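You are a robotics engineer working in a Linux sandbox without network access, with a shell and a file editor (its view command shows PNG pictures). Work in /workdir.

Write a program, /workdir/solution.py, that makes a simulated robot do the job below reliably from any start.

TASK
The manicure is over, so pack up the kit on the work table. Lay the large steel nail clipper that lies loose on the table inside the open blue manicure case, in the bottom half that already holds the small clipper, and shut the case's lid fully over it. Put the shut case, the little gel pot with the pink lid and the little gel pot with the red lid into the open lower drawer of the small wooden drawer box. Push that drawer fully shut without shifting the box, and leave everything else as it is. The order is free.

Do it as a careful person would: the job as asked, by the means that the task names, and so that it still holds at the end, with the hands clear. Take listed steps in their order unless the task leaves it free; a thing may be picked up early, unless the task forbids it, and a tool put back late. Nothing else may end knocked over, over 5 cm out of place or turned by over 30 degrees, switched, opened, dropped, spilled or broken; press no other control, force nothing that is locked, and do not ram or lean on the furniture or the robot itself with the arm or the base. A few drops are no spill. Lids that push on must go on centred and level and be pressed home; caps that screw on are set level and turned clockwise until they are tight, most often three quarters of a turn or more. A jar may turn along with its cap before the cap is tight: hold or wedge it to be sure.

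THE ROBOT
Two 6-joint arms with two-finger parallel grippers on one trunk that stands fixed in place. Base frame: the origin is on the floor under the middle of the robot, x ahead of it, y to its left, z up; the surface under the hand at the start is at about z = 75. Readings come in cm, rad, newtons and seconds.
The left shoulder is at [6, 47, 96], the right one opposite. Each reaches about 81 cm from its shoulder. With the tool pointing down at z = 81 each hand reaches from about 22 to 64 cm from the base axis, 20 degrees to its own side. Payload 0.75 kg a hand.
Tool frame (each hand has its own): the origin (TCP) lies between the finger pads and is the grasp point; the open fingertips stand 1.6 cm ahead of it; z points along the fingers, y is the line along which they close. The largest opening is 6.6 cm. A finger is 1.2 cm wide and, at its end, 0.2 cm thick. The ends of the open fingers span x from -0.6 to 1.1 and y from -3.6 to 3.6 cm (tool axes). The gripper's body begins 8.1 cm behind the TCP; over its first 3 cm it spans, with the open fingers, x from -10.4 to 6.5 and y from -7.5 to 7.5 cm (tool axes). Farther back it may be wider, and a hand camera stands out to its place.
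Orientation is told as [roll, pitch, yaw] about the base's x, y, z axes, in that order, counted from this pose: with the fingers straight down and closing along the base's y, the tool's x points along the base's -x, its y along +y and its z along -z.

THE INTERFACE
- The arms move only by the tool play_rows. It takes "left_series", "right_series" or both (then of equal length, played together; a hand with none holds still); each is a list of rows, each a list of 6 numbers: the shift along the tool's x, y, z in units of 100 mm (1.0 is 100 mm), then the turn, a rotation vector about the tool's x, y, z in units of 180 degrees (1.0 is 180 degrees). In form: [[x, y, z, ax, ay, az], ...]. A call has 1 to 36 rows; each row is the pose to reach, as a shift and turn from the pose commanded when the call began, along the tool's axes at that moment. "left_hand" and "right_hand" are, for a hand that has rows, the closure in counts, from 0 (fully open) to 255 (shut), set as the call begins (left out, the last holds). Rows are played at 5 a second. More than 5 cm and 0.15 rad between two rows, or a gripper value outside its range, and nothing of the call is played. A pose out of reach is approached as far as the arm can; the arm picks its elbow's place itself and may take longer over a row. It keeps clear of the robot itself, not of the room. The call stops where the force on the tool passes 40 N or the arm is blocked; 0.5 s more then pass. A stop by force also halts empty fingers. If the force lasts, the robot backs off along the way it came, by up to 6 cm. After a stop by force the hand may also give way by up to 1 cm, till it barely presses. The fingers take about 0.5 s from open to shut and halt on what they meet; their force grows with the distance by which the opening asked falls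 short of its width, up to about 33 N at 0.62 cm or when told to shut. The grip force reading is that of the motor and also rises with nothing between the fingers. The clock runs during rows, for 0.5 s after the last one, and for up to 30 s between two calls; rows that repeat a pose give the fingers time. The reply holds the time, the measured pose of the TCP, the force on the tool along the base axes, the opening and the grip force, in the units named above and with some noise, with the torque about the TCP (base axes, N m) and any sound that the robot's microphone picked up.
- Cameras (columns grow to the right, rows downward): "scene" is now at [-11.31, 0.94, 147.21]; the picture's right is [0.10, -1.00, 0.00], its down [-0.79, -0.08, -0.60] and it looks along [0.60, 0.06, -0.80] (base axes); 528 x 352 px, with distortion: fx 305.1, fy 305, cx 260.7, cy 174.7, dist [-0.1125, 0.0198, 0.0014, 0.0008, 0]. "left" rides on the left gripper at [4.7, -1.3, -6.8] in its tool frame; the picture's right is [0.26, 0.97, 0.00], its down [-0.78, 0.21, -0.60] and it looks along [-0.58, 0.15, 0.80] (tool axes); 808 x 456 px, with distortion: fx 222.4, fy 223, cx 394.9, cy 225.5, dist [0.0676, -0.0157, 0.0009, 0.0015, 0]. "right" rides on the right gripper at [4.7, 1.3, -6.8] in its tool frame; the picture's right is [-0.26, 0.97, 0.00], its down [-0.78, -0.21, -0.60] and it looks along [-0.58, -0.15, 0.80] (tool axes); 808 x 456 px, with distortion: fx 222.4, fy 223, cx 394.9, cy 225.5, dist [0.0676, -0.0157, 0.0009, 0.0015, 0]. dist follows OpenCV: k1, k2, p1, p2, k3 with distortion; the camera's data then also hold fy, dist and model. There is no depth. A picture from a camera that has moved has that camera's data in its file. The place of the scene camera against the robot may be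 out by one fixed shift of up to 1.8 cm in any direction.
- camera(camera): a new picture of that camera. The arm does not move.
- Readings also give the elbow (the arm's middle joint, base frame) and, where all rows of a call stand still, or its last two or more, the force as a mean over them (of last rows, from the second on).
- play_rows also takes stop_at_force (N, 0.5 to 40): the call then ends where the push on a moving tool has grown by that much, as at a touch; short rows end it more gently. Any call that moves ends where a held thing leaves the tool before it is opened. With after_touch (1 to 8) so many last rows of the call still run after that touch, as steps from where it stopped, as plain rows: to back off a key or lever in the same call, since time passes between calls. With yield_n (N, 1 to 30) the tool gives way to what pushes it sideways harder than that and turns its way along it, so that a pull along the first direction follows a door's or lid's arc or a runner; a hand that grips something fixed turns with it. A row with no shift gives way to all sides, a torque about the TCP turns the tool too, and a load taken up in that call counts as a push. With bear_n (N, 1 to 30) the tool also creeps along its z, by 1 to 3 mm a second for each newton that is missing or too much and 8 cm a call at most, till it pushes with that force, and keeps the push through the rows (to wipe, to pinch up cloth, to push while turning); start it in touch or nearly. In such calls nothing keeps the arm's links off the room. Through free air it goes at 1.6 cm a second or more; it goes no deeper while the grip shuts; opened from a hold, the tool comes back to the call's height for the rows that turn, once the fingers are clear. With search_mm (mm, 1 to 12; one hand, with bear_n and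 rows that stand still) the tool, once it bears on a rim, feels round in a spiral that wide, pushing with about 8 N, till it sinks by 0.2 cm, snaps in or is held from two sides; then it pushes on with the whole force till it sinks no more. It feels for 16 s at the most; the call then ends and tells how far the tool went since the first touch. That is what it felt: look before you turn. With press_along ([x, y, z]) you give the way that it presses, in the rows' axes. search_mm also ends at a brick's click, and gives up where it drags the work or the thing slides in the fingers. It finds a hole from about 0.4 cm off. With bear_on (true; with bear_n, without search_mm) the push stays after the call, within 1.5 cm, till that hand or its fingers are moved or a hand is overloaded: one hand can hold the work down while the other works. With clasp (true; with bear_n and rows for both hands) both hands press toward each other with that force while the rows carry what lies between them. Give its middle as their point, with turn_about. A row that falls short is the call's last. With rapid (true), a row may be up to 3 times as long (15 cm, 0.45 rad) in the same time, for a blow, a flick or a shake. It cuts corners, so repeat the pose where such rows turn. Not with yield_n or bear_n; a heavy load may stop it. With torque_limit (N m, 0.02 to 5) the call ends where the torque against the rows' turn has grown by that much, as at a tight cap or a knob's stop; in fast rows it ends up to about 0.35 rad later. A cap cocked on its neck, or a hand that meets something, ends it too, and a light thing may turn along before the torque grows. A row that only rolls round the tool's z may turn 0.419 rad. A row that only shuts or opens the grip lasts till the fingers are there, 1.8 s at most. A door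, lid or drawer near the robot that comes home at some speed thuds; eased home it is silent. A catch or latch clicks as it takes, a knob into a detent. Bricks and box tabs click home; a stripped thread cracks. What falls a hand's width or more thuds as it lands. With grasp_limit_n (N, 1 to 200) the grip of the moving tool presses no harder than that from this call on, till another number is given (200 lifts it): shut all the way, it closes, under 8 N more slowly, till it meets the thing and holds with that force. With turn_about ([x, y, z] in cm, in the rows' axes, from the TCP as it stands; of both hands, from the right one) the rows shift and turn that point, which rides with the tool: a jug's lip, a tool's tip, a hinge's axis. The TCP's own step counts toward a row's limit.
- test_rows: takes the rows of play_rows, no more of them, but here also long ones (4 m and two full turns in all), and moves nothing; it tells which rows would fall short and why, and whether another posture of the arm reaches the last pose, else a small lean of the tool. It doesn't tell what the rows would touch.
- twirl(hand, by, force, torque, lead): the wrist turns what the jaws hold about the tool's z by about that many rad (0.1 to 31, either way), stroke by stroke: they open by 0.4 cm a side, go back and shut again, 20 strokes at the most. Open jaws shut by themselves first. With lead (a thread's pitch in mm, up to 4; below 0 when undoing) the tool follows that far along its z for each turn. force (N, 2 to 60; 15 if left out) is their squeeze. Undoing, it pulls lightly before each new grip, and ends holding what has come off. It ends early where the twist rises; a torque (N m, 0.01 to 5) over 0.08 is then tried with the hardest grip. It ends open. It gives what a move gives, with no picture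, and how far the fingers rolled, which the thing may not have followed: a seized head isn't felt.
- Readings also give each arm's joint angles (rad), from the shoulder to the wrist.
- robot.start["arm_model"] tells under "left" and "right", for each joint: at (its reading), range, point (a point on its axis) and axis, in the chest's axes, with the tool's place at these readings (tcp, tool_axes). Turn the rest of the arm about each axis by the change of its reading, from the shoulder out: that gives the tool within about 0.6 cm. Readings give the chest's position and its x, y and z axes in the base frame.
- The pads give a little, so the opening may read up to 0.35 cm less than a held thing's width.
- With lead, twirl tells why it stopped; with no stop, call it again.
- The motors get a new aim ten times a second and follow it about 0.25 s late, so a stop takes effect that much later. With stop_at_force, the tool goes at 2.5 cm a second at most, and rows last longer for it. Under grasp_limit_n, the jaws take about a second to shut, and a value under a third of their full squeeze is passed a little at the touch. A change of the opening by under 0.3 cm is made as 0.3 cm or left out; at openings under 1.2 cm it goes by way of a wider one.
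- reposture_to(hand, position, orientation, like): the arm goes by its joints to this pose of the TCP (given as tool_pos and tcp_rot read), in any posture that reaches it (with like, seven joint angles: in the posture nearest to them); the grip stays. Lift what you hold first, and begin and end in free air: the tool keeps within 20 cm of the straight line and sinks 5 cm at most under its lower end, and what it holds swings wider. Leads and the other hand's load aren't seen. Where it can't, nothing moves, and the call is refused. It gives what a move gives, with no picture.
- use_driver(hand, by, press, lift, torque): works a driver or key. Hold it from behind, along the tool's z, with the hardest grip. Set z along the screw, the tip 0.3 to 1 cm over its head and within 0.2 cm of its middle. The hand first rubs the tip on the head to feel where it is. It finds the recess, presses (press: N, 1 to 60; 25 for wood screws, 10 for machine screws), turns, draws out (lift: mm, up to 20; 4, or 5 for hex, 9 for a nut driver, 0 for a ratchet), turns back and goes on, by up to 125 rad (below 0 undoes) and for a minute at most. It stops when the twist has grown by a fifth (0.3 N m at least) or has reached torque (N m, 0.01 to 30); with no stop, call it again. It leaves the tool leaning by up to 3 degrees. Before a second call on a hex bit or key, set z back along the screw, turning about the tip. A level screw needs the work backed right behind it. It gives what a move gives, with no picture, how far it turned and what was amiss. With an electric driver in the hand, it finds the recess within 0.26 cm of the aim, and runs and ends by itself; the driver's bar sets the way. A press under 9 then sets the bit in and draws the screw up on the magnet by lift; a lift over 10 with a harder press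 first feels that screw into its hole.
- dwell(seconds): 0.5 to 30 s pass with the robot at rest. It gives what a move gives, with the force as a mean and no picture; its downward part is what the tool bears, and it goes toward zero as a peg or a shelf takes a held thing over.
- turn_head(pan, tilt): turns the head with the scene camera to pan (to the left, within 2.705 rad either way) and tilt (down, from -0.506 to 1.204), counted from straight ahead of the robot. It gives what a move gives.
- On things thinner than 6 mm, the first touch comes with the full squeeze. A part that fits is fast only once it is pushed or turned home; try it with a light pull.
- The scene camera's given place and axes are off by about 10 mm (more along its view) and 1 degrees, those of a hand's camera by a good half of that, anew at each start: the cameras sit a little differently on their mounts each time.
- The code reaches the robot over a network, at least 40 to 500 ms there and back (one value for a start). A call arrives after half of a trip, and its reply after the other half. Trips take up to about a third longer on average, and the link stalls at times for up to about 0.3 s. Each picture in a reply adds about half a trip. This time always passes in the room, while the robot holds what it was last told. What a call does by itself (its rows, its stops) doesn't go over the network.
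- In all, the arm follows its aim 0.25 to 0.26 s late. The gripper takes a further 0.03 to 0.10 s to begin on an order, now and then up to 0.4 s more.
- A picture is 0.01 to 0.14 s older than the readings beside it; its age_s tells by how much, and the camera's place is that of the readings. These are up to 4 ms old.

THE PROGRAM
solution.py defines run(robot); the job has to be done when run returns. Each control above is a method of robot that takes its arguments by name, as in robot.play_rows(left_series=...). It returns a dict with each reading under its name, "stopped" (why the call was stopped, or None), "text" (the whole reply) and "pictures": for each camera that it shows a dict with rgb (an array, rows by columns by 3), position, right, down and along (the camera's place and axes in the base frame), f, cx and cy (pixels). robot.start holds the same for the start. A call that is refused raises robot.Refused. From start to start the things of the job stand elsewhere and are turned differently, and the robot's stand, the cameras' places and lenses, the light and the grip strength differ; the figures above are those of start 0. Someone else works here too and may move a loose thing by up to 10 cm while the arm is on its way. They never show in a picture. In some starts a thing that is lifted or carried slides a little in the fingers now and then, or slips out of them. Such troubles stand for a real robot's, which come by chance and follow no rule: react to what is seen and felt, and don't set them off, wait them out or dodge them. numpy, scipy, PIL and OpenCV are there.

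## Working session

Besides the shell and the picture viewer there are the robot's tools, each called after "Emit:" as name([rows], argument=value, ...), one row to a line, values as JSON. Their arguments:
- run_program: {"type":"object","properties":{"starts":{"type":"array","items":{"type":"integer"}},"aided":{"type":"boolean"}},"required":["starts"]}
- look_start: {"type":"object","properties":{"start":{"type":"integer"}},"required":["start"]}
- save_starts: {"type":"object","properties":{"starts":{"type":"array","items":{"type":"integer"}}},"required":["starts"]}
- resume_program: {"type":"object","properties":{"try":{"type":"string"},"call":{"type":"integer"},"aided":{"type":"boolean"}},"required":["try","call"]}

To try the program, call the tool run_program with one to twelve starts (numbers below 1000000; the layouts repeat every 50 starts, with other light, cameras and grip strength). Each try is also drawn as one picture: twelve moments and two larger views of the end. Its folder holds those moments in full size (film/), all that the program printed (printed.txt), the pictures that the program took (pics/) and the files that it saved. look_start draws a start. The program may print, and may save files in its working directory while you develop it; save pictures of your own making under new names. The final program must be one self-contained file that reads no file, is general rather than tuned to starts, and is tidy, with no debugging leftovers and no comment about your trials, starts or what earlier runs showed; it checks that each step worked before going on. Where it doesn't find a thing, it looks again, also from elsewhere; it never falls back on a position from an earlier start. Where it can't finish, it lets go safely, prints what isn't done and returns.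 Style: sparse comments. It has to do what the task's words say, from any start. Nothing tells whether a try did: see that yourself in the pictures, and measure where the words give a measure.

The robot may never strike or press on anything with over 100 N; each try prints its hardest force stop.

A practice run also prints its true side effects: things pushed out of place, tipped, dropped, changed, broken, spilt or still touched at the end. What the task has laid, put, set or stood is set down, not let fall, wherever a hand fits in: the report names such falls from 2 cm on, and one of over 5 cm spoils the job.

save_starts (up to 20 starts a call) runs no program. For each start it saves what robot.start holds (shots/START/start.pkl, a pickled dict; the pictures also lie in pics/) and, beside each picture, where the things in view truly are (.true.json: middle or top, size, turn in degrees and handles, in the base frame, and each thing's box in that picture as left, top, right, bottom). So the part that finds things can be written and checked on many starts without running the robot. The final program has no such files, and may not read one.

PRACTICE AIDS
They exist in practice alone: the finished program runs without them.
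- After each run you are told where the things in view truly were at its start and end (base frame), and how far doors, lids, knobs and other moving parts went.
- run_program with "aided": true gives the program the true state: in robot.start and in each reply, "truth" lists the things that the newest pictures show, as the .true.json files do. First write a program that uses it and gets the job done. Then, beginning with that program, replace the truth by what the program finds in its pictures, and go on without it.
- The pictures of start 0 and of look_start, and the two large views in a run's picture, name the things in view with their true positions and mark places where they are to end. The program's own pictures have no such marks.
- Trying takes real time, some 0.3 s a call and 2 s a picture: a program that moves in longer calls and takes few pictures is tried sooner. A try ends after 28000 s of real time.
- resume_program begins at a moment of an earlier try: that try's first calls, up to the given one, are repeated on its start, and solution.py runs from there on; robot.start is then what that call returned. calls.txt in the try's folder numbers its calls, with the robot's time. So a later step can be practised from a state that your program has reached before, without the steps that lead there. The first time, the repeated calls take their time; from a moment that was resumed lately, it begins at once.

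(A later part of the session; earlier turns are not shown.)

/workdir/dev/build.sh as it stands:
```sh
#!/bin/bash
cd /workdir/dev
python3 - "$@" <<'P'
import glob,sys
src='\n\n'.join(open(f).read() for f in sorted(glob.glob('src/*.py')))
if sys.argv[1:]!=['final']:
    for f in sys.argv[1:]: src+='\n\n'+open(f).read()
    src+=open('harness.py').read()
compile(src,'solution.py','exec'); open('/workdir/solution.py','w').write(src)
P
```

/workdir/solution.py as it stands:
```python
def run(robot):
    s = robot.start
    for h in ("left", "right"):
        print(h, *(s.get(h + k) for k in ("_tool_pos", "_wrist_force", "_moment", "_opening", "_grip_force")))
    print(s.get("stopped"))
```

```bash
cd /workdir; python3 - <<'E'
import glob,re,numpy as np
rows=[];allF=[]
for f in sorted(glob.glob('runs/02[3-8]_*/out.txt')):
    L=open(f).read().split('\n')
    def F(l):
        m=re.search(r'F \[([^\]]*)\]',l); return np.array(m.group(1).split(),float) if m else None
    for i,l in enumerate(L):
        if F(l) is not None: allF.append((np.linalg.norm(F(l)),f[5:17],l[:100]))
        if '= touch_down' in l:
            b=next(F(x) for x in L[i::-1] if F(x) is not None); a=next((F(x) for x in L[i:] if F(x) is not None),b)
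            rows.append([b[2],np.linalg.norm(b),a[2],np.linalg.norm(a)])
rows=np.array(rows); print(len(rows)); print(np.percentile(rows,[50,90,99,100],axis=0).round(0))
allF.sort(key=lambda r:-r[0]); print(len(allF))
for r in allF[:14]: print(round(r[0]),r[1],r[2])
E
grep -l "force on the tool passed" runs/*/printed.txt runs/*/out.txt | tr '\n' ' '
```

```text
104
[[11. 16.  5.  9.]
 [18. 23. 10. 15.]
 [29. 29. 12. 23.]
 [31. 32. 24. 30.]]
2819
38 026_start1/o 25 play l 1 359.2 [46.1, 23.7, 82.21] [  3  11 180] F [ 4  3 38] op 4.93
36 027_start1/o 25 play l 1 359.5 [46.16, 23.72, 82.19] [  3  12 180] F [ 7  2 35] op 4.93
33 026_start1/o 24 play l 1 358.3 [46.1, 23.68, 82.2] [  3  11 180] F [ 1  2 33] op 4.96
32 028_start109 25 play r 2 37.2 [28.67, -28.59, 76.61] [ 0  1 36] F [-4 -6 31] op 3.02
30 027_start1/o 23 play l 1 357.7 [46.17, 23.7, 82.21] [   3   12 -180] F [ 1  2 30] op 4.96
30 023_start0/o 102 play l 2 171.0 [31.81, -10.45, 80.43] [ -3 -20 -63] F [-13  27   2] op 6.59
30 024_start2/o 78 play l 4 450.9 [36.87, 47.47, 76.27] [ 0 37 89] F [-18  -1  24] op 4.48
29 023_start0/o 126 play l 1 208.4 [31.12, -10.2, 79.97] [ -2 -18 -63] F [ 11 -27  -4] op 6.57
29 023_start0/o 132 play l 3 221.3 [47.37, 5.47, 85.79] [ -1 -19   2] F [ 19 -22  -4] op 5.92
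29 028_start103 25 play r 2 38.6 [31.88, -29.19, 76.45] [ -1   8 122] F [-4  1 29] op 3.12
29 028_start103 97 play l 14 150.9 [47.71, 5.8, 89.28] [  1  19 180] F [ 19 -22   0] op 6.59
29 028_start115 78 play l 1 156.2 [32.72, -4.62, 79.72] [  1 -16  -3] F [-10  27   2] op 6.6
29 028_start125 168 play l 1 319.5 [60.56, 16.06, 79.91] [  0 -36   6] F [-25  14   3] op 0.0
29 028_start124 111 play l 3 231.5 [47.76, 10.26, 85.18] [  0   3 178] F [ 21 -19  -4] op 5.88
runs/007_start43/printed.txt runs/014_start13/printed.txt runs/015_start20/printed.txt runs/017_start39/printed.txt runs/017_start44/printed.txt runs/017_start49/printed.txt runs/026_start1/printed.txt runs/027_start1/printed.txt runs/033_start5017/printed.txt runs/033_start5028/printed.txt runs/034_start5017/printed.txt runs/035_start5028/printed.txt runs/014_start13/out.txt runs/015_start20/out.txt runs/017_start39/out.txt runs/017_start44/out.txt runs/017_start49/out.txt runs/026_start1/out.txt runs/027_start1/out.txt runs/029_start117/out.txt 
```

```bash
cd /workdir/dev; ./build.sh final; cmp ../solution.py final_a.py && echo final restored
```

```text
final restored
```

Emit:
run_program(starts=[70033,70034,70036,70037,70038,70039,70041,70042,70043,70045,70047,70048])

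```text
start 70033: the program ran to its end; ended at 280 s after 172 calls; force stops 0; side effects: none; picture: runs/037_start70033/film.png
truly, at the start (base frame, cm): large nail clipper middle [37.6, -40.1, 75.1], turned -38.0 degrees; manicure case middle [37.4, -27.0, 75.7], turned 28.0 degrees; blue manicure case lid middle [35.4, -23.3, 79.1], turned to 92.3 degrees (shut 0.0, open 180.0); inside of the drawer box lower drawer top [49.8, 10.0, 76.6], turned -90.0 degrees; pink gel pot middle [42.0, 32.0, 76.0], turned -90.0 degrees; red gel pot middle [32.0, 30.0, 76.0], turned -90.0 degrees; drawer box lower drawer middle [49.5, 10.0, 77.8], slid to 14.0 (shut 0.0, open 14.5); blue set small nail clipper lever middle [35.9, -26.3, 75.8], turned to -0.0 degrees (shut 0.0, open 174.0); blue case clasp button middle [38.8, -29.8, 76.2], slid to -0.0 (shut 0.0, open 0.2); blue set small nail clipper jaw middle [35.8, -26.3, 75.7], turned to -0.0 degrees (shut 0.0, open 2.0); blue set small clipper elastic middle [35.5, -26.5, 75.7], slid to 0.24 (shut 0.0, open 0.6); blue set large clipper elastic middle [36.7, -28.9, 75.6], slid to -0.0 (shut 0.0, open 0.6); blue set spare elastic middle [36.1, -27.7, 75.5], slid to -0.0 (shut 0.0, open 0.6); small nail clipper middle [35.3, -26.6, 75.5], turned 28.0 degrees; drawer box upper drawer middle [63.5, 10.0, 84.4], slid to 0.0 (shut 0.0, open 14.5); red gel pot lid middle [32.0, 30.0, 76.9], turned -90.0 degrees
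truly, at the end (base frame, cm): drawer box lower drawer middle [63.5, 10.0, 77.8], slid to 0.0 (shut 0.0, open 14.5); gold ring middle [51.0, 35.7, 75.2], turned -90.0 degrees; gel brush middle [52.3, -50.1, 75.4], turned -86.0 degrees; silver ring middle [52.1, 33.1, 75.2], turned -90.0 degrees; lid middle [59.5, 32.5, 79.8], turned -70.0 degrees; soak bowl middle [57.5, 46.5, 78.4], turned -90.0 degrees; dial middle [61.0, -50.0, 79.8], turned to 0.0 degrees (shut 0.0, open 355.0); practice nail on a white stand middle [45.0, -68.0, 76.6], turned -90.0 degrees; body butter jar middle [59.5, 32.5, 77.5], turned -70.0 degrees; night light switch middle [38.5, -75.0, 81.4], turned to -10.0 degrees (shut -10.0, open 10.0); blue gel pot lid middle [61.5, -39.9, 76.9], turned -76.0 degrees; kitchen timer middle [61.0, -50.0, 76.7], turned -90.0 degrees; blue gel pot middle [61.5, -39.9, 76.0], turned -76.0 degrees; night light middle [38.2, -75.0, 77.3], turned -90.0 degrees; practice nail on a black stand middle [45.0, -73.0, 76.6], turned -90.0 degrees; trinket dish middle [56.0, -66.5, 76.2], turned -90.0 degrees
truly, parts that move: blue manicure case lid turns from 0 (shut) to 180 (open) degrees: 92.3 at the start, -0 to 96.5 on the way, 1 at the end; drawer box lower drawer slides from 0 (shut) to 145 (open) mm: 140 at the start, -0 to 140 on the way, 0 at the end; blue set small nail clipper lever turns from 0 (shut) to 174 (open) degrees: -0 at the start, -0 to -0 on the way, -0 at the end; blue case clasp button slides from 0 (shut) to 2 (open) mm: -0 at the start, -0 to -0 on the way, -0 at the end; blue set small nail clipper jaw turns from 0 (shut) to 2 (open) degrees: -0 at the start, -0 to -0 on the way, -0 at the end; blue set small clipper elastic slides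 from 0 (shut) to 6 (open) mm: 2.4 at the start, 2.4 to 2.4 on the way, 2.4 at the end; blue set large clipper elastic slides from 0 (shut) to 6 (open) mm: -0 at the start, -0 to 2.1 on the way, 2 at the end; blue set spare elastic slides from 0 (shut) to 6 (open) mm: -0 at the start, -0 to -0 on the way, -0 at the end

start 70034: the program ran to its end; ended at 293 s after 168 calls; force stops 0; side effects: none; picture: runs/037_start70034/film.png
truly, at the start (base frame, cm): large nail clipper middle [36.1, -42.3, 75.1], turned -28.0 degrees; manicure case middle [31.2, -7.5, 75.7], turned -164.0 degrees; blue manicure case lid middle [32.4, -11.5, 79.1], turned to 92.3 degrees (shut 0.0, open 180.0); inside of the drawer box lower drawer top [44.8, 15.0, 76.6], turned -90.0 degrees; pink gel pot middle [37.0, 37.0, 76.0], turned -90.0 degrees; red gel pot middle [27.0, 35.0, 76.0], turned -90.0 degrees; drawer box lower drawer middle [44.5, 15.0, 77.8], slid to 14.0 (shut 0.0, open 14.5); lid middle [54.5, 37.5, 79.8], turned -70.0 degrees; pink gel pot lid middle [37.0, 37.0, 76.9], turned -90.0 degrees; body butter jar middle [54.5, 37.5, 77.5], turned -70.0 degrees; silver ring middle [47.1, 38.1, 75.2], turned -90.0 degrees; blue case clasp button middle [30.4, -4.4, 76.2], slid to -0.0 (shut 0.0, open 0.2); gold ring middle [46.0, 40.7, 75.2], turned -90.0 degrees; blue set small nail clipper lever middle [32.6, -8.5, 75.8], turned to -0.0 degrees (shut 0.0, open 174.0); blue set small nail clipper jaw middle [32.7, -8.5, 75.7], turned to -0.0 degrees (shut 0.0, open 2.0); blue set small clipper elastic middle [33.0, -8.4, 75.7], slid to 0.24 (shut 0.0, open 0.6)
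truly, at the end (base frame, cm): drawer box lower drawer middle [58.5, 15.0, 77.8], slid to 0.0 (shut 0.0, open 14.5); gold ring middle [46.0, 40.7, 75.2], turned -90.0 degrees; gel brush middle [47.3, -45.0, 75.4], turned -86.0 degrees; silver ring middle [47.1, 38.1, 75.2], turned -90.0 degrees; lid middle [54.5, 37.5, 79.8], turned -70.0 degrees; dial middle [56.0, -45.0, 79.8], turned to 0.0 degrees (shut 0.0, open 355.0); practice nail on a white stand middle [40.0, -63.0, 76.6], turned -90.0 degrees; night light switch middle [33.6, -70.0, 81.4], turned to -10.0 degrees (shut -10.0, open 10.0); body butter jar middle [54.5, 37.5, 77.5], turned -70.0 degrees; soak bowl middle [52.5, 51.5, 78.4], turned -90.0 degrees; kitchen timer middle [56.0, -45.0, 76.7], turned -90.0 degrees; blue gel pot lid middle [56.5, -34.9, 76.9], turned -76.0 degrees; night light middle [33.2, -70.0, 77.3], turned -90.0 degrees; blue gel pot middle [56.5, -34.9, 76.0], turned -76.0 degrees; practice nail on a black stand middle [40.0, -68.0, 76.6], turned -90.0 degrees; trinket dish middle [51.0, -61.5, 76.2], turned -90.0 degrees
truly, parts that move: blue manicure case lid turns from 0 (shut) to 180 (open) degrees: 92.3 at the start, 0.3 to 95.6 on the way, 1 at the end; drawer box lower drawer slides from 0 (shut) to 145 (open) mm: 140 at the start, 0 to 140 on the way, 0 at the end; blue case clasp button slides from 0 (shut) to 2 (open) mm: -0 at the start, -0 to -0 on the way, -0 at the end; blue set small nail clipper lever turns from 0 (shut) to 174 (open) degrees: -0 at the start, -0 to -0 on the way, -0 at the end; blue set small nail clipper jaw turns from 0 (shut) to 2 (open) degrees: -0 at the start, -0 to -0 on the way, -0 at the end; blue set small clipper elastic slides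 from 0 (shut) to 6 (open) mm: 2.4 at the start, 2.4 to 2.4 on the way, 2.4 at the end; blue set large clipper elastic slides from 0 (shut) to 6 (open) mm: -0 at the start, -0 to 2.1 on the way, 1.9 at the end; blue set large nail clipper lever turns from 0 (shut) to 174 (open) degrees: -0 at the start, -0 to -0 on the way, -0 at the end

start 70036: the program ran to its end; ended at 381 s after 186 calls; force stops 0; side effects: none; picture: runs/037_start70036/film.png
truly, at the start (base frame, cm): large nail clipper middle [41.7, -43.0, 75.1], turned 99.0 degrees; manicure case middle [46.8, -16.7, 75.7], turned -9.0 degrees; blue manicure case lid middle [47.5, -12.6, 79.1], turned to 92.3 degrees (shut 0.0, open 180.0); inside of the drawer box lower drawer top [44.8, 15.0, 76.6], turned -90.0 degrees; pink gel pot middle [37.0, 37.0, 76.0], turned -90.0 degrees; red gel pot middle [27.0, 35.0, 76.0], turned -90.0 degrees; drawer box lower drawer middle [44.5, 15.0, 77.8], slid to 14.0 (shut 0.0, open 14.5); blue set ear pick elastic middle [47.2, -12.7, 79.9], slid to -0.0 (shut 0.0, open 0.6); blue set tweezers elastic middle [47.2, -12.8, 78.8], slid to -0.0 (shut 0.0, open 0.6); blue set file elastic middle [47.2, -12.9, 77.5], slid to -0.0 (shut 0.0, open 0.6); blue set large clipper elastic middle [45.1, -17.8, 75.6], slid to -0.0 (shut 0.0, open 0.6); blue case clasp button middle [46.3, -19.8, 76.2], slid to -0.0 (shut 0.0, open 0.2); blue set small clipper elastic middle [45.6, -15.2, 75.7], slid to 0.24 (shut 0.0, open 0.6); blue set spare elastic middle [45.4, -16.5, 75.5], slid to -0.0 (shut 0.0, open 0.6); blue set small nail clipper lever middle [46.0, -15.2, 75.8], turned to -0.0 degrees (shut 0.0, open 174.0); blue set small nail clipper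 jaw middle [45.9, -15.2, 75.7], turned to -0.0 degrees (shut 0.0, open 2.0)
truly, at the end (base frame, cm): drawer box lower drawer middle [58.5, 15.0, 77.8], slid to 0.0 (shut 0.0, open 14.5); gold ring middle [46.0, 40.7, 75.2], turned -90.0 degrees; gel brush middle [47.3, -45.1, 75.4], turned -86.0 degrees; silver ring middle [47.1, 38.1, 75.2], turned -90.0 degrees; lid middle [54.5, 37.5, 79.8], turned -70.0 degrees; dial middle [56.0, -45.0, 79.8], turned to 0.0 degrees (shut 0.0, open 355.0); practice nail on a white stand middle [40.0, -63.0, 76.6], turned -90.0 degrees; night light switch middle [33.6, -70.0, 81.4], turned to -10.0 degrees (shut -10.0, open 10.0); body butter jar middle [54.5, 37.5, 77.5], turned -70.0 degrees; soak bowl middle [52.5, 51.5, 78.4], turned -90.0 degrees; kitchen timer middle [56.0, -45.0, 76.7], turned -90.0 degrees; night light middle [33.2, -70.0, 77.3], turned -90.0 degrees; blue gel pot lid middle [56.5, -34.9, 76.9], turned -76.0 degrees; blue gel pot middle [56.5, -34.9, 76.0], turned -76.0 degrees; practice nail on a black stand middle [40.0, -68.0, 76.6], turned -90.0 degrees; trinket dish middle [51.0, -61.5, 76.2], turned -90.0 degrees
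truly, parts that move: blue manicure case lid turns from 0 (shut) to 180 (open) degrees: 92.3 at the start, -0 to 93.2 on the way, 1 at the end; drawer box lower drawer slides from 0 (shut) to 145 (open) mm: 140 at the start, 0 to 140 on the way, 0 at the end; blue set ear pick elastic slides from 0 (shut) to 6 (open) mm: -0 at the start, -0 to -0 on the way, -0 at the end; blue set tweezers elastic slides from 0 (shut) to 6 (open) mm: -0 at the start, -0 to -0 on the way, -0 at the end; blue set file elastic slides from 0 (shut) to 6 (open) mm: -0 at the start, -0 to -0 on the way, -0 at the end; blue set large clipper elastic slides from 0 (shut) to 6 (open) mm: -0 at the start, -0 to 2 on the way, 1.3 at the end; blue case clasp button slides from 0 (shut) to 2 (open) mm: -0 at the start, -0 to -0 on the way, -0 at the end; blue set small clipper elastic slides from 0 (shut) to 6 (open) mm: 2.4 at the start, 2.4 to 2.4 on the way, 2.4 at the end
Trying again: the left arm was stopped: stopped in row 5 (left hand): the held thing left the tool; the commanded pose is now the measured one.

start 70037: the program ran to its end; ended at 320 s after 173 calls; force stops 0; side effects: none; picture: runs/037_start70037/film.png
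truly, at the start (base frame, cm): large nail clipper middle [44.1, -14.9, 75.1], turned 38.0 degrees; manicure case middle [40.8, -4.8, 75.7], turned 43.0 degrees; blue manicure case lid middle [38.0, -1.7, 79.1], turned to 92.3 degrees (shut 0.0, open 180.0); inside of the drawer box lower drawer top [49.8, 15.0, 76.6], turned -90.0 degrees; pink gel pot middle [42.0, 37.0, 76.0], turned -90.0 degrees; red gel pot middle [32.0, 35.0, 76.0], turned -90.0 degrees; drawer box lower drawer middle [49.5, 15.0, 77.8], slid to 14.0 (shut 0.0, open 14.5); red gel pot lid middle [32.0, 35.0, 76.9], turned -90.0 degrees; blue set small clipper elastic middle [38.9, -4.8, 75.7], slid to 0.24 (shut 0.0, open 0.6); blue set small nail clipper lever middle [39.2, -4.5, 75.8], turned to -0.0 degrees (shut 0.0, open 174.0); pink gel pot lid middle [42.0, 37.0, 76.9], turned -90.0 degrees; blue set small nail clipper jaw middle [39.1, -4.6, 75.7], turned to -0.0 degrees (shut 0.0, open 2.0); blue set spare elastic middle [39.7, -5.8, 75.5], slid to -0.0 (shut 0.0, open 0.6); blue set large clipper elastic middle [40.7, -6.8, 75.6], slid to -0.0 (shut 0.0, open 0.6); blue case clasp button middle [43.0, -7.2, 76.2], slid to -0.0 (shut 0.0, open 0.2); blue set large nail clipper lever middle [44.6, -14.5, 75.4], turned to -0.0 degrees (shut 0.0, open 174.0)
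truly, at the end (base frame, cm): drawer box lower drawer middle [63.5, 15.0, 77.8], slid to 0.0 (shut 0.0, open 14.5); gold ring middle [51.0, 40.7, 75.2], turned -90.0 degrees; gel brush middle [52.3, -45.1, 75.4], turned -86.0 degrees; silver ring middle [52.1, 38.1, 75.2], turned -90.0 degrees; night light switch middle [38.6, -70.0, 81.4], turned to -10.0 degrees (shut -10.0, open 10.0); practice nail on a white stand middle [45.0, -63.0, 76.6], turned -90.0 degrees; night light middle [38.2, -70.0, 77.3], turned -90.0 degrees; lid middle [59.5, 37.5, 79.8], turned -70.0 degrees; dial middle [61.0, -45.0, 79.8], turned to 0.0 degrees (shut 0.0, open 355.0); body butter jar middle [59.5, 37.5, 77.5], turned -70.0 degrees; practice nail on a black stand middle [45.0, -68.0, 76.6], turned -90.0 degrees; soak bowl middle [57.5, 51.5, 78.4], turned -90.0 degrees; kitchen timer middle [61.0, -45.0, 76.7], turned -90.0 degrees; blue gel pot lid middle [61.5, -34.9, 76.9], turned -76.0 degrees; blue gel pot middle [61.5, -34.9, 76.0], turned -76.0 degrees; trinket dish middle [56.0, -61.5, 76.2], turned -90.0 degrees
truly, parts that move: blue manicure case lid turns from 0 (shut) to 180 (open) degrees: 92.3 at the start, -0 to 93.8 on the way, 1 at the end; drawer box lower drawer slides from 0 (shut) to 145 (open) mm: 140 at the start, -0 to 140 on the way, 0 at the end; blue set small clipper elastic slides from 0 (shut) to 6 (open) mm: 2.4 at the start, 2.4 to 2.4 on the way, 2.4 at the end; blue set small nail clipper lever turns from 0 (shut) to 174 (open) degrees: -0 at the start, -0 to -0 on the way, -0 at the end; blue set small nail clipper jaw turns from 0 (shut) to 2 (open) degrees: -0 at the start, -0 to -0 on the way, -0 at the end; blue set spare elastic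 slides from 0 (shut) to 6 (open) mm: -0 at the start, -0 to -0 on the way, -0 at the end; blue set large clipper elastic slides from 0 (shut) to 6 (open) mm: -0 at the start, -0 to 2.1 on the way, 2 at the end; blue case clasp button slides from 0 (shut) to 2 (open) mm: -0 at the start, -0 to -0 on the way, -0 at the end

start 70038: the program ran to its end; ended at 342 s after 175 calls; force stops 0; side effects: none; picture: runs/037_start70038/film.png
truly, at the start (base frame, cm): manicure case middle [38.6, -14.4, 75.7], turned -92.0 degrees; blue manicure case lid middle [42.7, -14.5, 79.1], turned to 92.3 degrees (shut 0.0, open 180.0); inside of the drawer box lower drawer top [44.8, 10.0, 76.6], turned -90.0 degrees; pink gel pot middle [37.0, 32.0, 76.0], turned -90.0 degrees; red gel pot middle [27.0, 30.0, 76.0], turned -90.0 degrees; drawer box lower drawer middle [44.5, 10.0, 77.8], slid to 14.0 (shut 0.0, open 14.5); lid middle [54.5, 32.5, 79.8], turned -70.0 degrees; pink gel pot lid middle [37.0, 32.0, 76.9], turned -90.0 degrees; silver ring middle [47.1, 33.1, 75.2], turned -90.0 degrees; blue set ear pick elastic middle [42.6, -14.3, 79.9], slid to -0.0 (shut 0.0, open 0.6); body butter jar middle [54.5, 32.5, 77.5], turned -70.0 degrees; gold ring middle [46.0, 35.7, 75.2], turned -90.0 degrees; blue set tweezers elastic middle [42.5, -14.3, 78.8], slid to -0.0 (shut 0.0, open 0.6); drawer box upper drawer middle [58.5, 10.0, 84.4], slid to 0.0 (shut 0.0, open 14.5); red gel pot lid middle [27.0, 30.0, 76.9], turned -90.0 degrees; blue case clasp button middle [35.4, -14.2, 76.2], slid to -0.0 (shut 0.0, open 0.2)
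truly, at the end (base frame, cm): drawer box lower drawer middle [58.5, 10.0, 77.8], slid to 0.0 (shut 0.0, open 14.5); gold ring middle [46.0, 35.7, 75.2], turned -90.0 degrees; silver ring middle [47.1, 33.1, 75.2], turned -90.0 degrees; gel brush middle [47.3, -50.0, 75.4], turned -86.0 degrees; lid middle [54.5, 32.5, 79.8], turned -70.0 degrees; soak bowl middle [52.5, 46.5, 78.4], turned -90.0 degrees; dial middle [56.0, -50.0, 79.8], turned to 0.0 degrees (shut 0.0, open 355.0); body butter jar middle [54.5, 32.5, 77.5], turned -70.0 degrees; blue gel pot lid middle [56.5, -39.9, 76.9], turned -76.0 degrees; kitchen timer middle [56.0, -50.0, 76.7], turned -90.0 degrees; blue gel pot middle [56.5, -39.9, 76.0], turned -76.0 degrees; practice nail on a white stand middle [40.0, -68.0, 76.6], turned -90.0 degrees; night light switch middle [33.6, -75.0, 81.4], turned to -10.0 degrees (shut -10.0, open 10.0); brush pot middle [59.5, -58.5, 79.9], turned -90.0 degrees; night light middle [33.2, -75.0, 77.3], turned -90.0 degrees; kettle switch middle [63.8, -46.7, 78.8], turned to 0.0 degrees (shut 0.0, open 14.0)
truly, parts that move: blue manicure case lid turns from 0 (shut) to 180 (open) degrees: 92.3 at the start, -0 to 93.7 on the way, 1 at the end; drawer box lower drawer slides from 0 (shut) to 145 (open) mm: 140 at the start, -0 to 140.1 on the way, 0 at the end; blue set ear pick elastic slides from 0 (shut) to 6 (open) mm: -0 at the start, -0 to -0 on the way, -0 at the end; blue set tweezers elastic slides from 0 (shut) to 6 (open) mm: -0 at the start, -0 to -0 on the way, -0 at the end; drawer box upper drawer slides from 0 (shut) to 145 (open) mm: 0 at the start, 0 to 0 on the way, 0 at the end; blue case clasp button slides from 0 (shut) to 2 (open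) mm: -0 at the start, -0 to -0 on the way, -0 at the end; blue set file elastic slides from 0 (shut) to 6 (open) mm: -0 at the start, -0 to -0 on the way, -0 at the end; blue set large clipper elastic slides from 0 (shut) to 6 (open) mm: -0 at the start, -0 to 2.1 on the way, 2 at the end

start 70039: the program ran to its end; ended at 289 s after 170 calls; force stops 0; side effects: none; picture: runs/037_start70039/film.png
truly, at the start (base frame, cm): large nail clipper middle [22.7, -36.0, 75.1], turned 168.0 degrees; manicure case middle [36.3, -23.0, 75.7], turned 154.0 degrees; blue manicure case lid middle [34.4, -26.7, 79.1], turned to 92.3 degrees (shut 0.0, open 180.0); inside of the drawer box lower drawer top [39.8, 15.0, 76.6], turned -90.0 degrees; pink gel pot middle [32.0, 37.0, 76.0], turned -90.0 degrees; red gel pot middle [22.0, 35.0, 76.0], turned -90.0 degrees; drawer box lower drawer middle [39.5, 15.0, 77.8], slid to 14.0 (shut 0.0, open 14.5); blue set ear pick elastic middle [34.7, -26.7, 79.9], slid to -0.0 (shut 0.0, open 0.6); blue set tweezers elastic middle [34.7, -26.6, 78.8], slid to -0.0 (shut 0.0, open 0.6); blue case clasp button middle [37.6, -20.1, 76.2], slid to -0.0 (shut 0.0, open 0.2); blue set file elastic middle [34.8, -26.5, 77.5], slid to -0.0 (shut 0.0, open 0.6); blue set large clipper elastic middle [38.2, -22.4, 75.6], slid to -0.0 (shut 0.0, open 0.6); blue set small nail clipper lever middle [36.6, -24.6, 75.8], turned to -0.0 degrees (shut 0.0, open 174.0); blue set spare elastic middle [37.6, -23.6, 75.5], slid to -0.0 (shut 0.0, open 0.6); blue set small nail clipper jaw middle [36.7, -24.7, 75.7], turned to -0.0 degrees (shut 0.0, open 2.0); blue set small clipper elastic middle [37.0, -24.8, 75.7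], slid to 0.24 (shut 0.0, open 0.6)
truly, at the end (base frame, cm): drawer box lower drawer middle [53.4, 15.0, 77.8], slid to 0.07 (shut 0.0, open 14.5); gold ring middle [41.0, 40.7, 75.2], turned -90.0 degrees; silver ring middle [42.1, 38.1, 75.2], turned -90.0 degrees; gel brush middle [42.3, -45.1, 75.4], turned -86.0 degrees; lid middle [49.5, 37.5, 79.8], turned -70.0 degrees; dial middle [51.0, -45.0, 79.8], turned to 0.0 degrees (shut 0.0, open 355.0); body butter jar middle [49.5, 37.5, 77.5], turned -70.0 degrees; soak bowl middle [47.5, 51.5, 78.4], turned -90.0 degrees; kitchen timer middle [51.0, -45.0, 76.7], turned -90.0 degrees; blue gel pot lid middle [51.5, -34.9, 76.9], turned -76.0 degrees; practice nail on a white stand middle [35.0, -63.0, 76.6], turned -90.0 degrees; blue gel pot middle [51.5, -34.9, 76.0], turned -76.0 degrees; night light switch middle [28.6, -70.0, 81.4], turned to -10.0 degrees (shut -10.0, open 10.0); brush pot middle [54.5, -53.5, 79.9], turned -90.0 degrees; trinket dish middle [46.0, -61.5, 76.2], turned -90.0 degrees; kettle switch middle [58.8, -41.8, 78.8], turned to 0.0 degrees (shut 0.0, open 14.0)
truly, parts that move: blue manicure case lid turns from 0 (shut) to 180 (open) degrees: 92.3 at the start, -0 to 95.4 on the way, 1 at the end; drawer box lower drawer slides from 0 (shut) to 145 (open) mm: 140 at the start, 0.7 to 140.2 on the way, 0.7 at the end; blue set ear pick elastic slides from 0 (shut) to 6 (open) mm: -0 at the start, -0 to -0 on the way, -0 at the end; blue set tweezers elastic slides from 0 (shut) to 6 (open) mm: -0 at the start, -0 to -0 on the way, -0 at the end; blue case clasp button slides from 0 (shut) to 2 (open) mm: -0 at the start, -0 to -0 on the way, -0 at the end; blue set file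 elastic slides from 0 (shut) to 6 (open) mm: -0 at the start, -0 to -0 on the way, -0 at the end; blue set large clipper elastic slides from 0 (shut) to 6 (open) mm: -0 at the start, -0 to 2.1 on the way, 2 at the end; blue set small nail clipper lever turns from 0 (shut) to 174 (open) degrees: -0 at the start, -0 to -0 on the way, -0 at the end

start 70041: the program ran to its end; ended at 266 s after 161 calls; force stops 0; side effects: none; picture: runs/037_start70041/film.png
truly, at the start (base frame, cm): large nail clipper middle [40.5, -17.6, 75.1], turned -56.0 degrees; manicure case middle [50.8, -16.5, 75.7], turned 122.0 degrees; blue manicure case lid middle [47.2, -18.7, 79.1], turned to 92.3 degrees (shut 0.0, open 180.0); inside of the drawer box lower drawer top [44.8, 15.0, 76.6], turned -90.0 degrees; pink gel pot middle [37.0, 37.0, 76.0], turned -90.0 degrees; red gel pot middle [27.0, 35.0, 76.0], turned -90.0 degrees; drawer box lower drawer middle [44.5, 15.0, 77.8], slid to 14.0 (shut 0.0, open 14.5); blue set ear pick elastic middle [47.4, -18.8, 79.9], slid to -0.0 (shut 0.0, open 0.6); drawer box upper drawer middle [58.5, 15.0, 84.4], slid to 0.0 (shut 0.0, open 14.5); blue set large nail clipper lever middle [40.8, -18.1, 75.4], turned to -0.0 degrees (shut 0.0, open 174.0); blue set large nail clipper jaw middle [40.8, -18.0, 75.3], turned to -0.0 degrees (shut 0.0, open 2.0); blue set tweezers elastic middle [47.5, -18.7, 78.8], slid to -0.0 (shut 0.0, open 0.6); blue set file elastic middle [47.6, -18.6, 77.5], slid to -0.0 (shut 0.0, open 0.6); pink gel pot lid middle [37.0, 37.0, 76.9], turned -90.0 degrees; red gel pot lid middle [27.0, 35.0, 76.9], turned -90.0 degrees; small drawer box middle [61.0, 15.0, 82.1], turned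 -90.0 degrees
truly, at the end (base frame, cm): drawer box lower drawer middle [58.5, 15.0, 77.8], slid to 0.0 (shut 0.0, open 14.5); gold ring middle [46.0, 40.7, 75.2], turned -90.0 degrees; gel brush middle [47.3, -45.1, 75.4], turned -86.0 degrees; silver ring middle [47.1, 38.1, 75.2], turned -90.0 degrees; lid middle [54.5, 37.5, 79.8], turned -70.0 degrees; dial middle [56.0, -45.0, 79.8], turned to 0.0 degrees (shut 0.0, open 355.0); practice nail on a white stand middle [40.0, -63.0, 76.6], turned -90.0 degrees; body butter jar middle [54.5, 37.5, 77.5], turned -70.0 degrees; night light switch middle [33.6, -70.0, 81.4], turned to -10.0 degrees (shut -10.0, open 10.0); soak bowl middle [52.5, 51.5, 78.4], turned -90.0 degrees; kitchen timer middle [56.0, -45.0, 76.7], turned -90.0 degrees; blue gel pot lid middle [56.5, -34.9, 76.9], turned -76.0 degrees; night light middle [33.2, -70.0, 77.3], turned -90.0 degrees; blue gel pot middle [56.5, -34.9, 76.0], turned -76.0 degrees; practice nail on a black stand middle [40.0, -68.0, 76.6], turned -90.0 degrees; trinket dish middle [51.0, -61.5, 76.2], turned -90.0 degrees
truly, parts that move: blue manicure case lid turns from 0 (shut) to 180 (open) degrees: 92.3 at the start, -0 to 96.5 on the way, 1 at the end; drawer box lower drawer slides from 0 (shut) to 145 (open) mm: 140 at the start, -0 to 140 on the way, 0 at the end; blue set ear pick elastic slides from 0 (shut) to 6 (open) mm: -0 at the start, -0 to -0 on the way, -0 at the end; drawer box upper drawer slides from 0 (shut) to 145 (open) mm: 0 at the start, 0 to 0 on the way, 0 at the end; blue set large nail clipper lever turns from 0 (shut) to 174 (open) degrees: -0 at the start, -0 to -0 on the way, -0 at the end; blue set large nail clipper jaw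 turns from 0 (shut) to 2 (open) degrees: -0 at the start, -0 to -0 on the way, -0 at the end; blue set tweezers elastic slides from 0 (shut) to 6 (open) mm: -0 at the start, -0 to -0 on the way, -0 at the end; blue set file elastic slides from 0 (shut) to 6 (open) mm: -0 at the start, -0 to -0 on the way, -0 at the end

start 70042: the program ran to its end; ended at 285 s after 173 calls; force stops 0; side effects: none; picture: runs/037_start70042/film.png
truly, at the start (base frame, cm): large nail clipper middle [41.9, -39.0, 75.1], turned -95.0 degrees; manicure case middle [48.2, -20.0, 75.7], turned 55.0 degrees; blue manicure case lid middle [44.7, -17.6, 79.1], turned to 92.3 degrees (shut 0.0, open 180.0); inside of the drawer box lower drawer top [49.8, 15.0, 76.6], turned -90.0 degrees; pink gel pot middle [42.0, 37.0, 76.0], turned -90.0 degrees; red gel pot middle [32.0, 35.0, 76.0], turned -90.0 degrees; drawer box lower drawer middle [49.5, 15.0, 77.8], slid to 14.0 (shut 0.0, open 14.5); blue set spare elastic middle [47.3, -21.2, 75.5], slid to -0.0 (shut 0.0, open 0.6); blue set large clipper elastic middle [48.5, -22.0, 75.6], slid to -0.0 (shut 0.0, open 0.6); blue case clasp button middle [50.8, -21.8, 76.2], slid to -0.0 (shut 0.0, open 0.2); ear pick middle [64.5, -10.0, 75.1], turned -106.0 degrees; blue set large nail clipper jaw middle [41.9, -39.5, 75.3], turned to -0.0 degrees (shut 0.0, open 2.0); blue set large nail clipper lever middle [41.8, -39.6, 75.4], turned to -0.0 degrees (shut 0.0, open 174.0); red gel pot lid middle [32.0, 35.0, 76.9], turned -90.0 degrees; blue gel pot lid middle [61.5, -34.9, 76.9], turned -76.0 degrees; drawer box upper drawer middle [63.5, 15.0, 84.4], slid to 0.0 (shut 0.0, open 14.5)
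truly, at the end (base frame, cm): drawer box lower drawer middle [63.5, 15.0, 77.8], slid to 0.0 (shut 0.0, open 14.5); gold ring middle [51.0, 40.7, 75.2], turned -90.0 degrees; gel brush middle [52.3, -45.1, 75.4], turned -86.0 degrees; silver ring middle [52.1, 38.1, 75.2], turned -90.0 degrees; night light switch middle [38.6, -70.0, 81.4], turned to -10.0 degrees (shut -10.0, open 10.0); practice nail on a white stand middle [45.0, -63.0, 76.6], turned -90.0 degrees; lid middle [59.5, 37.5, 79.8], turned -70.0 degrees; night light middle [38.2, -70.0, 77.3], turned -90.0 degrees; dial middle [61.0, -45.0, 79.8], turned to 0.0 degrees (shut 0.0, open 355.0); body butter jar middle [59.5, 37.5, 77.5], turned -70.0 degrees; soak bowl middle [57.5, 51.5, 78.4], turned -90.0 degrees; practice nail on a black stand middle [45.0, -68.0, 76.6], turned -90.0 degrees; kitchen timer middle [61.0, -45.0, 76.7], turned -90.0 degrees; blue gel pot lid middle [61.5, -34.9, 76.9], turned -76.0 degrees; trinket dish middle [56.0, -61.5, 76.2], turned -90.0 degrees; blue gel pot middle [61.5, -34.9, 76.0], turned -76.0 degrees
truly, parts that move: blue manicure case lid turns from 0 (shut) to 180 (open) degrees: 92.3 at the start, 0.3 to 93.5 on the way, 1 at the end; drawer box lower drawer slides from 0 (shut) to 145 (open) mm: 140 at the start, 0 to 140 on the way, 0 at the end; blue set spare elastic slides from 0 (shut) to 6 (open) mm: -0 at the start, -0 to -0 on the way, -0 at the end; blue set large clipper elastic slides from 0 (shut) to 6 (open) mm: -0 at the start, -0 to 2 on the way, 1.4 at the end; blue case clasp button slides from 0 (shut) to 2 (open) mm: -0 at the start, -0 to -0 on the way, -0 at the end; blue set large nail clipper jaw turns from 0 (shut) to 2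 (open) degrees: -0 at the start, -0 to -0 on the way, -0 at the end; blue set large nail clipper lever turns from 0 (shut) to 174 (open) degrees: -0 at the start, -0 to -0 on the way, -0 at the end; drawer box upper drawer slides from 0 (shut) to 145 (open) mm: 0 at the start, 0 to 0 on the way, 0 at the end

start 70043: the program ran to its end; ended at 281 s after 164 calls; force stops 0; side effects: none; picture: runs/037_start70043/film.png
truly, at the start (base frame, cm): large nail clipper middle [25.5, -22.2, 75.1], turned -10.0 degrees; manicure case middle [33.0, -3.4, 75.7], turned -177.0 degrees; blue manicure case lid middle [33.3, -7.5, 79.1], turned to 92.3 degrees (shut 0.0, open 180.0); inside of the drawer box lower drawer top [44.8, 15.0, 76.6], turned -90.0 degrees; pink gel pot middle [37.0, 37.0, 76.0], turned -90.0 degrees; red gel pot middle [27.0, 35.0, 76.0], turned -90.0 degrees; drawer box lower drawer middle [44.5, 15.0, 77.8], slid to 14.0 (shut 0.0, open 14.5); blue set ear pick elastic middle [33.4, -7.4, 79.9], slid to -0.0 (shut 0.0, open 0.6); blue set tweezers elastic middle [33.4, -7.3, 78.8], slid to -0.0 (shut 0.0, open 0.6); blue set file elastic middle [33.4, -7.1, 77.5], slid to -0.0 (shut 0.0, open 0.6); blue set small nail clipper lever middle [34.1, -4.6, 75.8], turned to -0.0 degrees (shut 0.0, open 174.0); blue case clasp button middle [32.9, -0.2, 76.2], slid to -0.0 (shut 0.0, open 0.2); blue set small clipper elastic middle [34.6, -4.6, 75.7], slid to 0.24 (shut 0.0, open 0.6); blue set small nail clipper jaw middle [34.2, -4.6, 75.7], turned to -0.0 degrees (shut 0.0, open 2.0); blue set large clipper elastic middle [34.4, -1.9, 75.6], slid to -0.0 (shut 0.0, open 0.6); blue set spare elastic middle [34.5, -3.3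, 75.5], slid to -0.0 (shut 0.0, open 0.6)
truly, at the end (base frame, cm): drawer box lower drawer middle [58.5, 15.0, 77.8], slid to 0.0 (shut 0.0, open 14.5); gold ring middle [46.0, 40.7, 75.2], turned -90.0 degrees; gel brush middle [47.3, -45.0, 75.4], turned -86.0 degrees; silver ring middle [47.1, 38.1, 75.2], turned -90.0 degrees; lid middle [54.5, 37.5, 79.8], turned -70.0 degrees; dial middle [56.0, -45.0, 79.8], turned to 0.0 degrees (shut 0.0, open 355.0); practice nail on a white stand middle [40.0, -63.0, 76.6], turned -90.0 degrees; night light switch middle [33.6, -70.0, 81.4], turned to -10.0 degrees (shut -10.0, open 10.0); body butter jar middle [54.5, 37.5, 77.5], turned -70.0 degrees; soak bowl middle [52.5, 51.5, 78.4], turned -90.0 degrees; kitchen timer middle [56.0, -45.0, 76.7], turned -90.0 degrees; blue gel pot lid middle [56.5, -34.9, 76.9], turned -76.0 degrees; night light middle [33.2, -70.0, 77.3], turned -90.0 degrees; blue gel pot middle [56.5, -34.9, 76.0], turned -76.0 degrees; practice nail on a black stand middle [40.0, -68.0, 76.6], turned -90.0 degrees; trinket dish middle [51.0, -61.5, 76.2], turned -90.0 degrees
truly, parts that move: blue manicure case lid turns from 0 (shut) to 180 (open) degrees: 92.3 at the start, -0 to 95.4 on the way, 1 at the end; drawer box lower drawer slides from 0 (shut) to 145 (open) mm: 140 at the start, -0 to 140.2 on the way, 0 at the end; blue set ear pick elastic slides from 0 (shut) to 6 (open) mm: -0 at the start, -0 to -0 on the way, -0 at the end; blue set tweezers elastic slides from 0 (shut) to 6 (open) mm: -0 at the start, -0 to -0 on the way, -0 at the end; blue set file elastic slides from 0 (shut) to 6 (open) mm: -0 at the start, -0 to -0 on the way, -0 at the end; blue set small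 nail clipper lever turns from 0 (shut) to 174 (open) degrees: -0 at the start, -0 to -0 on the way, -0 at the end; blue case clasp button slides from 0 (shut) to 2 (open) mm: -0 at the start, -0 to -0 on the way, -0 at the end; blue set small clipper elastic slides from 0 (shut) to 6 (open) mm: 2.4 at the start, 2.4 to 2.4 on the way, 2.4 at the end

start 70045: the program ran to its end; ended at 263 s after 157 calls; force stops 0; side effects: none; picture: runs/037_start70045/film.png
truly, at the start (base frame, cm): large nail clipper middle [59.3, -19.5, 75.1], turned 128.0 degrees; manicure case middle [33.2, -10.4, 75.7], turned -131.0 degrees; blue manicure case lid middle [36.4, -13.1, 79.1], turned to 92.3 degrees (shut 0.0, open 180.0); inside of the drawer box lower drawer top [54.8, 15.0, 76.6], turned -90.0 degrees; pink gel pot middle [47.0, 37.0, 76.0], turned -90.0 degrees; red gel pot middle [37.0, 35.0, 76.0], turned -90.0 degrees; drawer box lower drawer middle [54.5, 15.0, 77.8], slid to 14.0 (shut 0.0, open 14.5); blue set pusher elastic middle [36.5, -12.9, 81.0], slid to -0.0 (shut 0.0, open 0.6); blue set ear pick elastic middle [36.4, -12.8, 79.9], slid to -0.0 (shut 0.0, open 0.6); blue set tweezers elastic middle [36.3, -12.8, 78.8], slid to -0.0 (shut 0.0, open 0.6); blue set file elastic middle [36.2, -12.7, 77.5], slid to -0.0 (shut 0.0, open 0.6); blue case clasp button middle [30.8, -8.3, 76.2], slid to -0.0 (shut 0.0, open 0.2); blue set small nail clipper lever middle [34.9, -10.5, 75.8], turned to -0.0 degrees (shut 0.0, open 174.0); blue set small nail clipper jaw middle [34.9, -10.4, 75.7], turned to -0.0 degrees (shut 0.0, open 2.0); blue set small clipper elastic middle [35.2, -10.1, 75.7], slid to 0.24 (shut 0.0, open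 0.6); blue set large clipper elastic middle [33.1, -8.4, 75.6], slid to -0.0 (shut 0.0, open 0.6)
truly, at the end (base frame, cm): drawer box lower drawer middle [68.5, 15.0, 77.8], slid to 0.0 (shut 0.0, open 14.5); gold ring middle [56.0, 40.7, 75.2], turned -90.0 degrees; gel brush middle [57.3, -45.0, 75.4], turned -86.0 degrees; silver ring middle [57.1, 38.1, 75.2], turned -90.0 degrees; practice nail on a white stand middle [50.0, -63.0, 76.6], turned -90.0 degrees; night light middle [43.2, -70.0, 77.3], turned -90.0 degrees; lid middle [64.5, 37.5, 79.8], turned -70.0 degrees; dial middle [66.0, -45.0, 79.8], turned to 0.0 degrees (shut 0.0, open 355.0); soak bowl middle [62.5, 51.5, 78.4], turned -90.0 degrees; body butter jar middle [64.5, 37.5, 77.5], turned -70.0 degrees; kitchen timer middle [66.0, -45.0, 76.7], turned -90.0 degrees; blue gel pot lid middle [66.5, -34.9, 76.9], turned -76.0 degrees; trinket dish middle [61.0, -61.5, 76.2], turned -90.0 degrees; blue gel pot middle [66.5, -34.9, 76.0], turned -76.0 degrees
truly, parts that move: blue manicure case lid turns from 0 (shut) to 180 (open) degrees: 92.3 at the start, 0.4 to 93.9 on the way, 1 at the end; drawer box lower drawer slides from 0 (shut) to 145 (open) mm: 140 at the start, 0 to 140 on the way, 0 at the end; blue set pusher elastic slides from 0 (shut) to 6 (open) mm: -0 at the start, -0 to -0 on the way, -0 at the end; blue set ear pick elastic slides from 0 (shut) to 6 (open) mm: -0 at the start, -0 to -0 on the way, -0 at the end; blue set tweezers elastic slides from 0 (shut) to 6 (open) mm: -0 at the start, -0 to -0 on the way, -0 at the end; blue set file elastic slides from 0 (shut) to 6 (open) mm: -0 at the start, -0 to -0 on the way, -0 at the end; blue case clasp button slides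 from 0 (shut) to 2 (open) mm: -0 at the start, -0 to -0 on the way, -0 at the end; blue set small nail clipper lever turns from 0 (shut) to 174 (open) degrees: -0 at the start, -0 to -0 on the way, -0 at the end

start 70047: the program ran to its end; ended at 790 s after 458 calls; force stops 0; side effects: pink gel tipped; picture: runs/037_start70047/film.png
truly, at the start (base frame, cm): large nail clipper middle [29.3, -32.6, 75.1], turned -58.0 degrees; manicure case middle [51.5, -21.6, 75.7], turned 28.0 degrees; blue manicure case lid middle [49.5, -17.9, 79.1], turned to 92.3 degrees (shut 0.0, open 180.0); inside of the drawer box lower drawer top [44.8, 10.0, 76.6], turned -90.0 degrees; pink gel pot middle [37.0, 32.0, 76.0], turned -90.0 degrees; red gel pot middle [27.0, 30.0, 76.0], turned -90.0 degrees; drawer box lower drawer middle [44.5, 10.0, 77.8], slid to 14.0 (shut 0.0, open 14.5); red gel pot lid middle [27.0, 30.0, 76.9], turned -90.0 degrees; drawer box upper drawer middle [58.5, 10.0, 84.4], slid to 0.0 (shut 0.0, open 14.5); blue set large nail clipper lever middle [29.6, -33.1, 75.4], turned to -0.0 degrees (shut 0.0, open 174.0); pink gel pot lid middle [37.0, 32.0, 76.9], turned -90.0 degrees; blue set large nail clipper jaw middle [29.6, -33.0, 75.3], turned to -0.0 degrees (shut 0.0, open 2.0); blue set large clipper elastic middle [50.8, -23.5, 75.6], slid to -0.0 (shut 0.0, open 0.6); small drawer box middle [61.0, 10.0, 82.1], turned -90.0 degrees; lid middle [54.5, 32.5, 79.8], turned -70.0 degrees; silver ring middle [47.1, 33.1, 75.2], turned -90.0 degrees
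truly, at the end (base frame, cm): manicure case middle [44.2, 5.9, 77.1], turned 1.0 degrees; blue manicure case lid middle [44.2, 5.9, 78.4], turned to 1.0 degrees (shut 0.0, open 180.0); inside of the drawer box lower drawer top [44.0, 9.8, 76.6], turned -89.0 degrees; pink gel pot middle [28.8, 17.2, 76.9], turned -93.0 degrees; red gel pot middle [45.2, 14.9, 77.6], turned 123.0 degrees; drawer box lower drawer middle [43.7, 9.8, 77.8], slid to 14.5 (shut 0.0, open 14.5); pink gel pot lid middle [28.0, 17.2, 76.9], turned -93.0 degrees; gel brush middle [47.3, -50.0, 75.4], turned -86.0 degrees; lid middle [54.5, 32.5, 79.8], turned -70.0 degrees; soak bowl middle [52.5, 46.5, 78.4], turned -90.0 degrees; dial middle [56.0, -50.0, 79.8], turned to 0.0 degrees (shut 0.0, open 355.0); body butter jar middle [54.5, 32.5, 77.5], turned -70.0 degrees; blue gel pot lid middle [56.5, -39.9, 76.9], turned -76.0 degrees; red gel pot lid middle [45.2, 14.9, 78.5], turned 123.0 degrees; kitchen timer middle [56.0, -50.0, 76.7], turned -90.0 degrees; blue gel pot middle [56.5, -39.9, 76.0], turned -76.0 degrees
truly, parts that move: blue manicure case lid turns from 0 (shut) to 180 (open) degrees: 92.3 at the start, -0 to 92.3 on the way, 1 at the end; drawer box lower drawer slides from 0 (shut) to 145 (open) mm: 140 at the start, 139.8 to 145 on the way, 145 at the end; drawer box upper drawer slides from 0 (shut) to 145 (open) mm: 0 at the start, 0 to 0 on the way, 0 at the end; blue set large nail clipper lever turns from 0 (shut) to 174 (open) degrees: -0 at the start, -0 to -0 on the way, -0 at the end; blue set large nail clipper jaw turns from 0 (shut) to 2 (open) degrees: -0 at the start, -0 to -0 on the way, -0 at the end; blue set large clipper elastic slides from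 0 (shut) to 6 (open) mm: -0 at the start, -0 to 2.1 on the way, 2 at the end; blue set ear pick elastic slides from 0 (shut) to 6 (open) mm: -0 at the start, -0 to -0 on the way, -0 at the end; blue set tweezers elastic slides from 0 (shut) to 6 (open) mm: -0 at the start, -0 to -0 on the way, -0 at the end
Not done: putting the pots into the drawer, shutting the drawer (too many attempts have failed).

start 70048: the program ran to its end; ended at 356 s after 179 calls; force stops 0; side effects: none; picture: runs/037_start70048/film.png
truly, at the start (base frame, cm): large nail clipper middle [45.8, -33.5, 75.1], turned 138.0 degrees; manicure case middle [37.2, -19.4, 75.7], turned -99.0 degrees; blue manicure case lid middle [41.3, -20.1, 79.1], turned to 92.3 degrees (shut 0.0, open 180.0); inside of the drawer box lower drawer top [44.8, 15.0, 76.6], turned -90.0 degrees; pink gel pot middle [37.0, 37.0, 76.0], turned -90.0 degrees; red gel pot middle [27.0, 35.0, 76.0], turned -90.0 degrees; drawer box lower drawer middle [44.5, 15.0, 77.8], slid to 14.0 (shut 0.0, open 14.5); blue set pusher elastic middle [41.3, -19.9, 81.0], slid to -0.0 (shut 0.0, open 0.6); blue set ear pick elastic middle [41.2, -19.8, 79.9], slid to -0.0 (shut 0.0, open 0.6); blue set tweezers elastic middle [41.1, -19.8, 78.8], slid to -0.0 (shut 0.0, open 0.6); blue set file elastic middle [41.0, -19.8, 77.5], slid to -0.0 (shut 0.0, open 0.6); blue set small nail clipper lever middle [38.7, -18.6, 75.8], turned to -0.0 degrees (shut 0.0, open 174.0); blue set small clipper elastic middle [38.7, -18.2, 75.7], slid to 0.24 (shut 0.0, open 0.6); blue set small nail clipper jaw middle [38.7, -18.5, 75.7], turned to -0.0 degrees (shut 0.0, open 2.0); blue case clasp button middle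 [34.1, -18.9, 76.2], slid to -0.0 (shut 0.0, open 0.2); blue set large clipper elastic middle [36.0, -17.8, 75.6], slid to -0.0 (shut 0.0, open 0.6)
truly, at the end (base frame, cm): drawer box lower drawer middle [58.6, 15.0, 77.8], slid to 0.0 (shut 0.0, open 14.5); gold ring middle [46.0, 40.7, 75.2], turned -90.0 degrees; gel brush middle [47.3, -45.1, 75.4], turned -86.0 degrees; silver ring middle [47.1, 38.1, 75.2], turned -90.0 degrees; lid middle [54.5, 37.5, 79.8], turned -70.0 degrees; dial middle [56.0, -45.0, 79.8], turned to 0.0 degrees (shut 0.0, open 355.0); practice nail on a white stand middle [40.0, -63.0, 76.6], turned -90.0 degrees; night light switch middle [33.6, -70.0, 81.4], turned to -10.0 degrees (shut -10.0, open 10.0); body butter jar middle [54.5, 37.5, 77.5], turned -70.0 degrees; kitchen timer middle [56.0, -45.0, 76.7], turned -90.0 degrees; soak bowl middle [52.5, 51.5, 78.4], turned -90.0 degrees; blue gel pot lid middle [56.5, -34.9, 76.9], turned -76.0 degrees; night light middle [33.2, -70.0, 77.3], turned -90.0 degrees; blue gel pot middle [56.5, -34.9, 76.0], turned -76.0 degrees; practice nail on a black stand middle [40.0, -68.0, 76.6], turned -90.0 degrees; trinket dish middle [51.0, -61.5, 76.2], turned -90.0 degrees
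truly, parts that move: blue manicure case lid turns from 0 (shut) to 180 (open) degrees: 92.3 at the start, -0 to 93.7 on the way, 1 at the end; drawer box lower drawer slides from 0 (shut) to 145 (open) mm: 140 at the start, -0 to 140 on the way, 0 at the end; blue set pusher elastic slides from 0 (shut) to 6 (open) mm: -0 at the start, -0 to -0 on the way, -0 at the end; blue set ear pick elastic slides from 0 (shut) to 6 (open) mm: -0 at the start, -0 to -0 on the way, -0 at the end; blue set tweezers elastic slides from 0 (shut) to 6 (open) mm: -0 at the start, -0 to -0 on the way, -0 at the end; blue set file elastic slides from 0 (shut) to 6 (open) mm: -0 at the start, -0 to -0 on the way, -0 at the end; blue set small nail clipper lever turns from 0 (shut) to 174 (open) degrees: -0 at the start, -0 to -0 on the way, -0 at the end; blue set small clipper elastic slides from 0 (shut) to 6 (open) mm: 2.4 at the start, 2.4 to 2.4 on the way, 2.4 at the end
```

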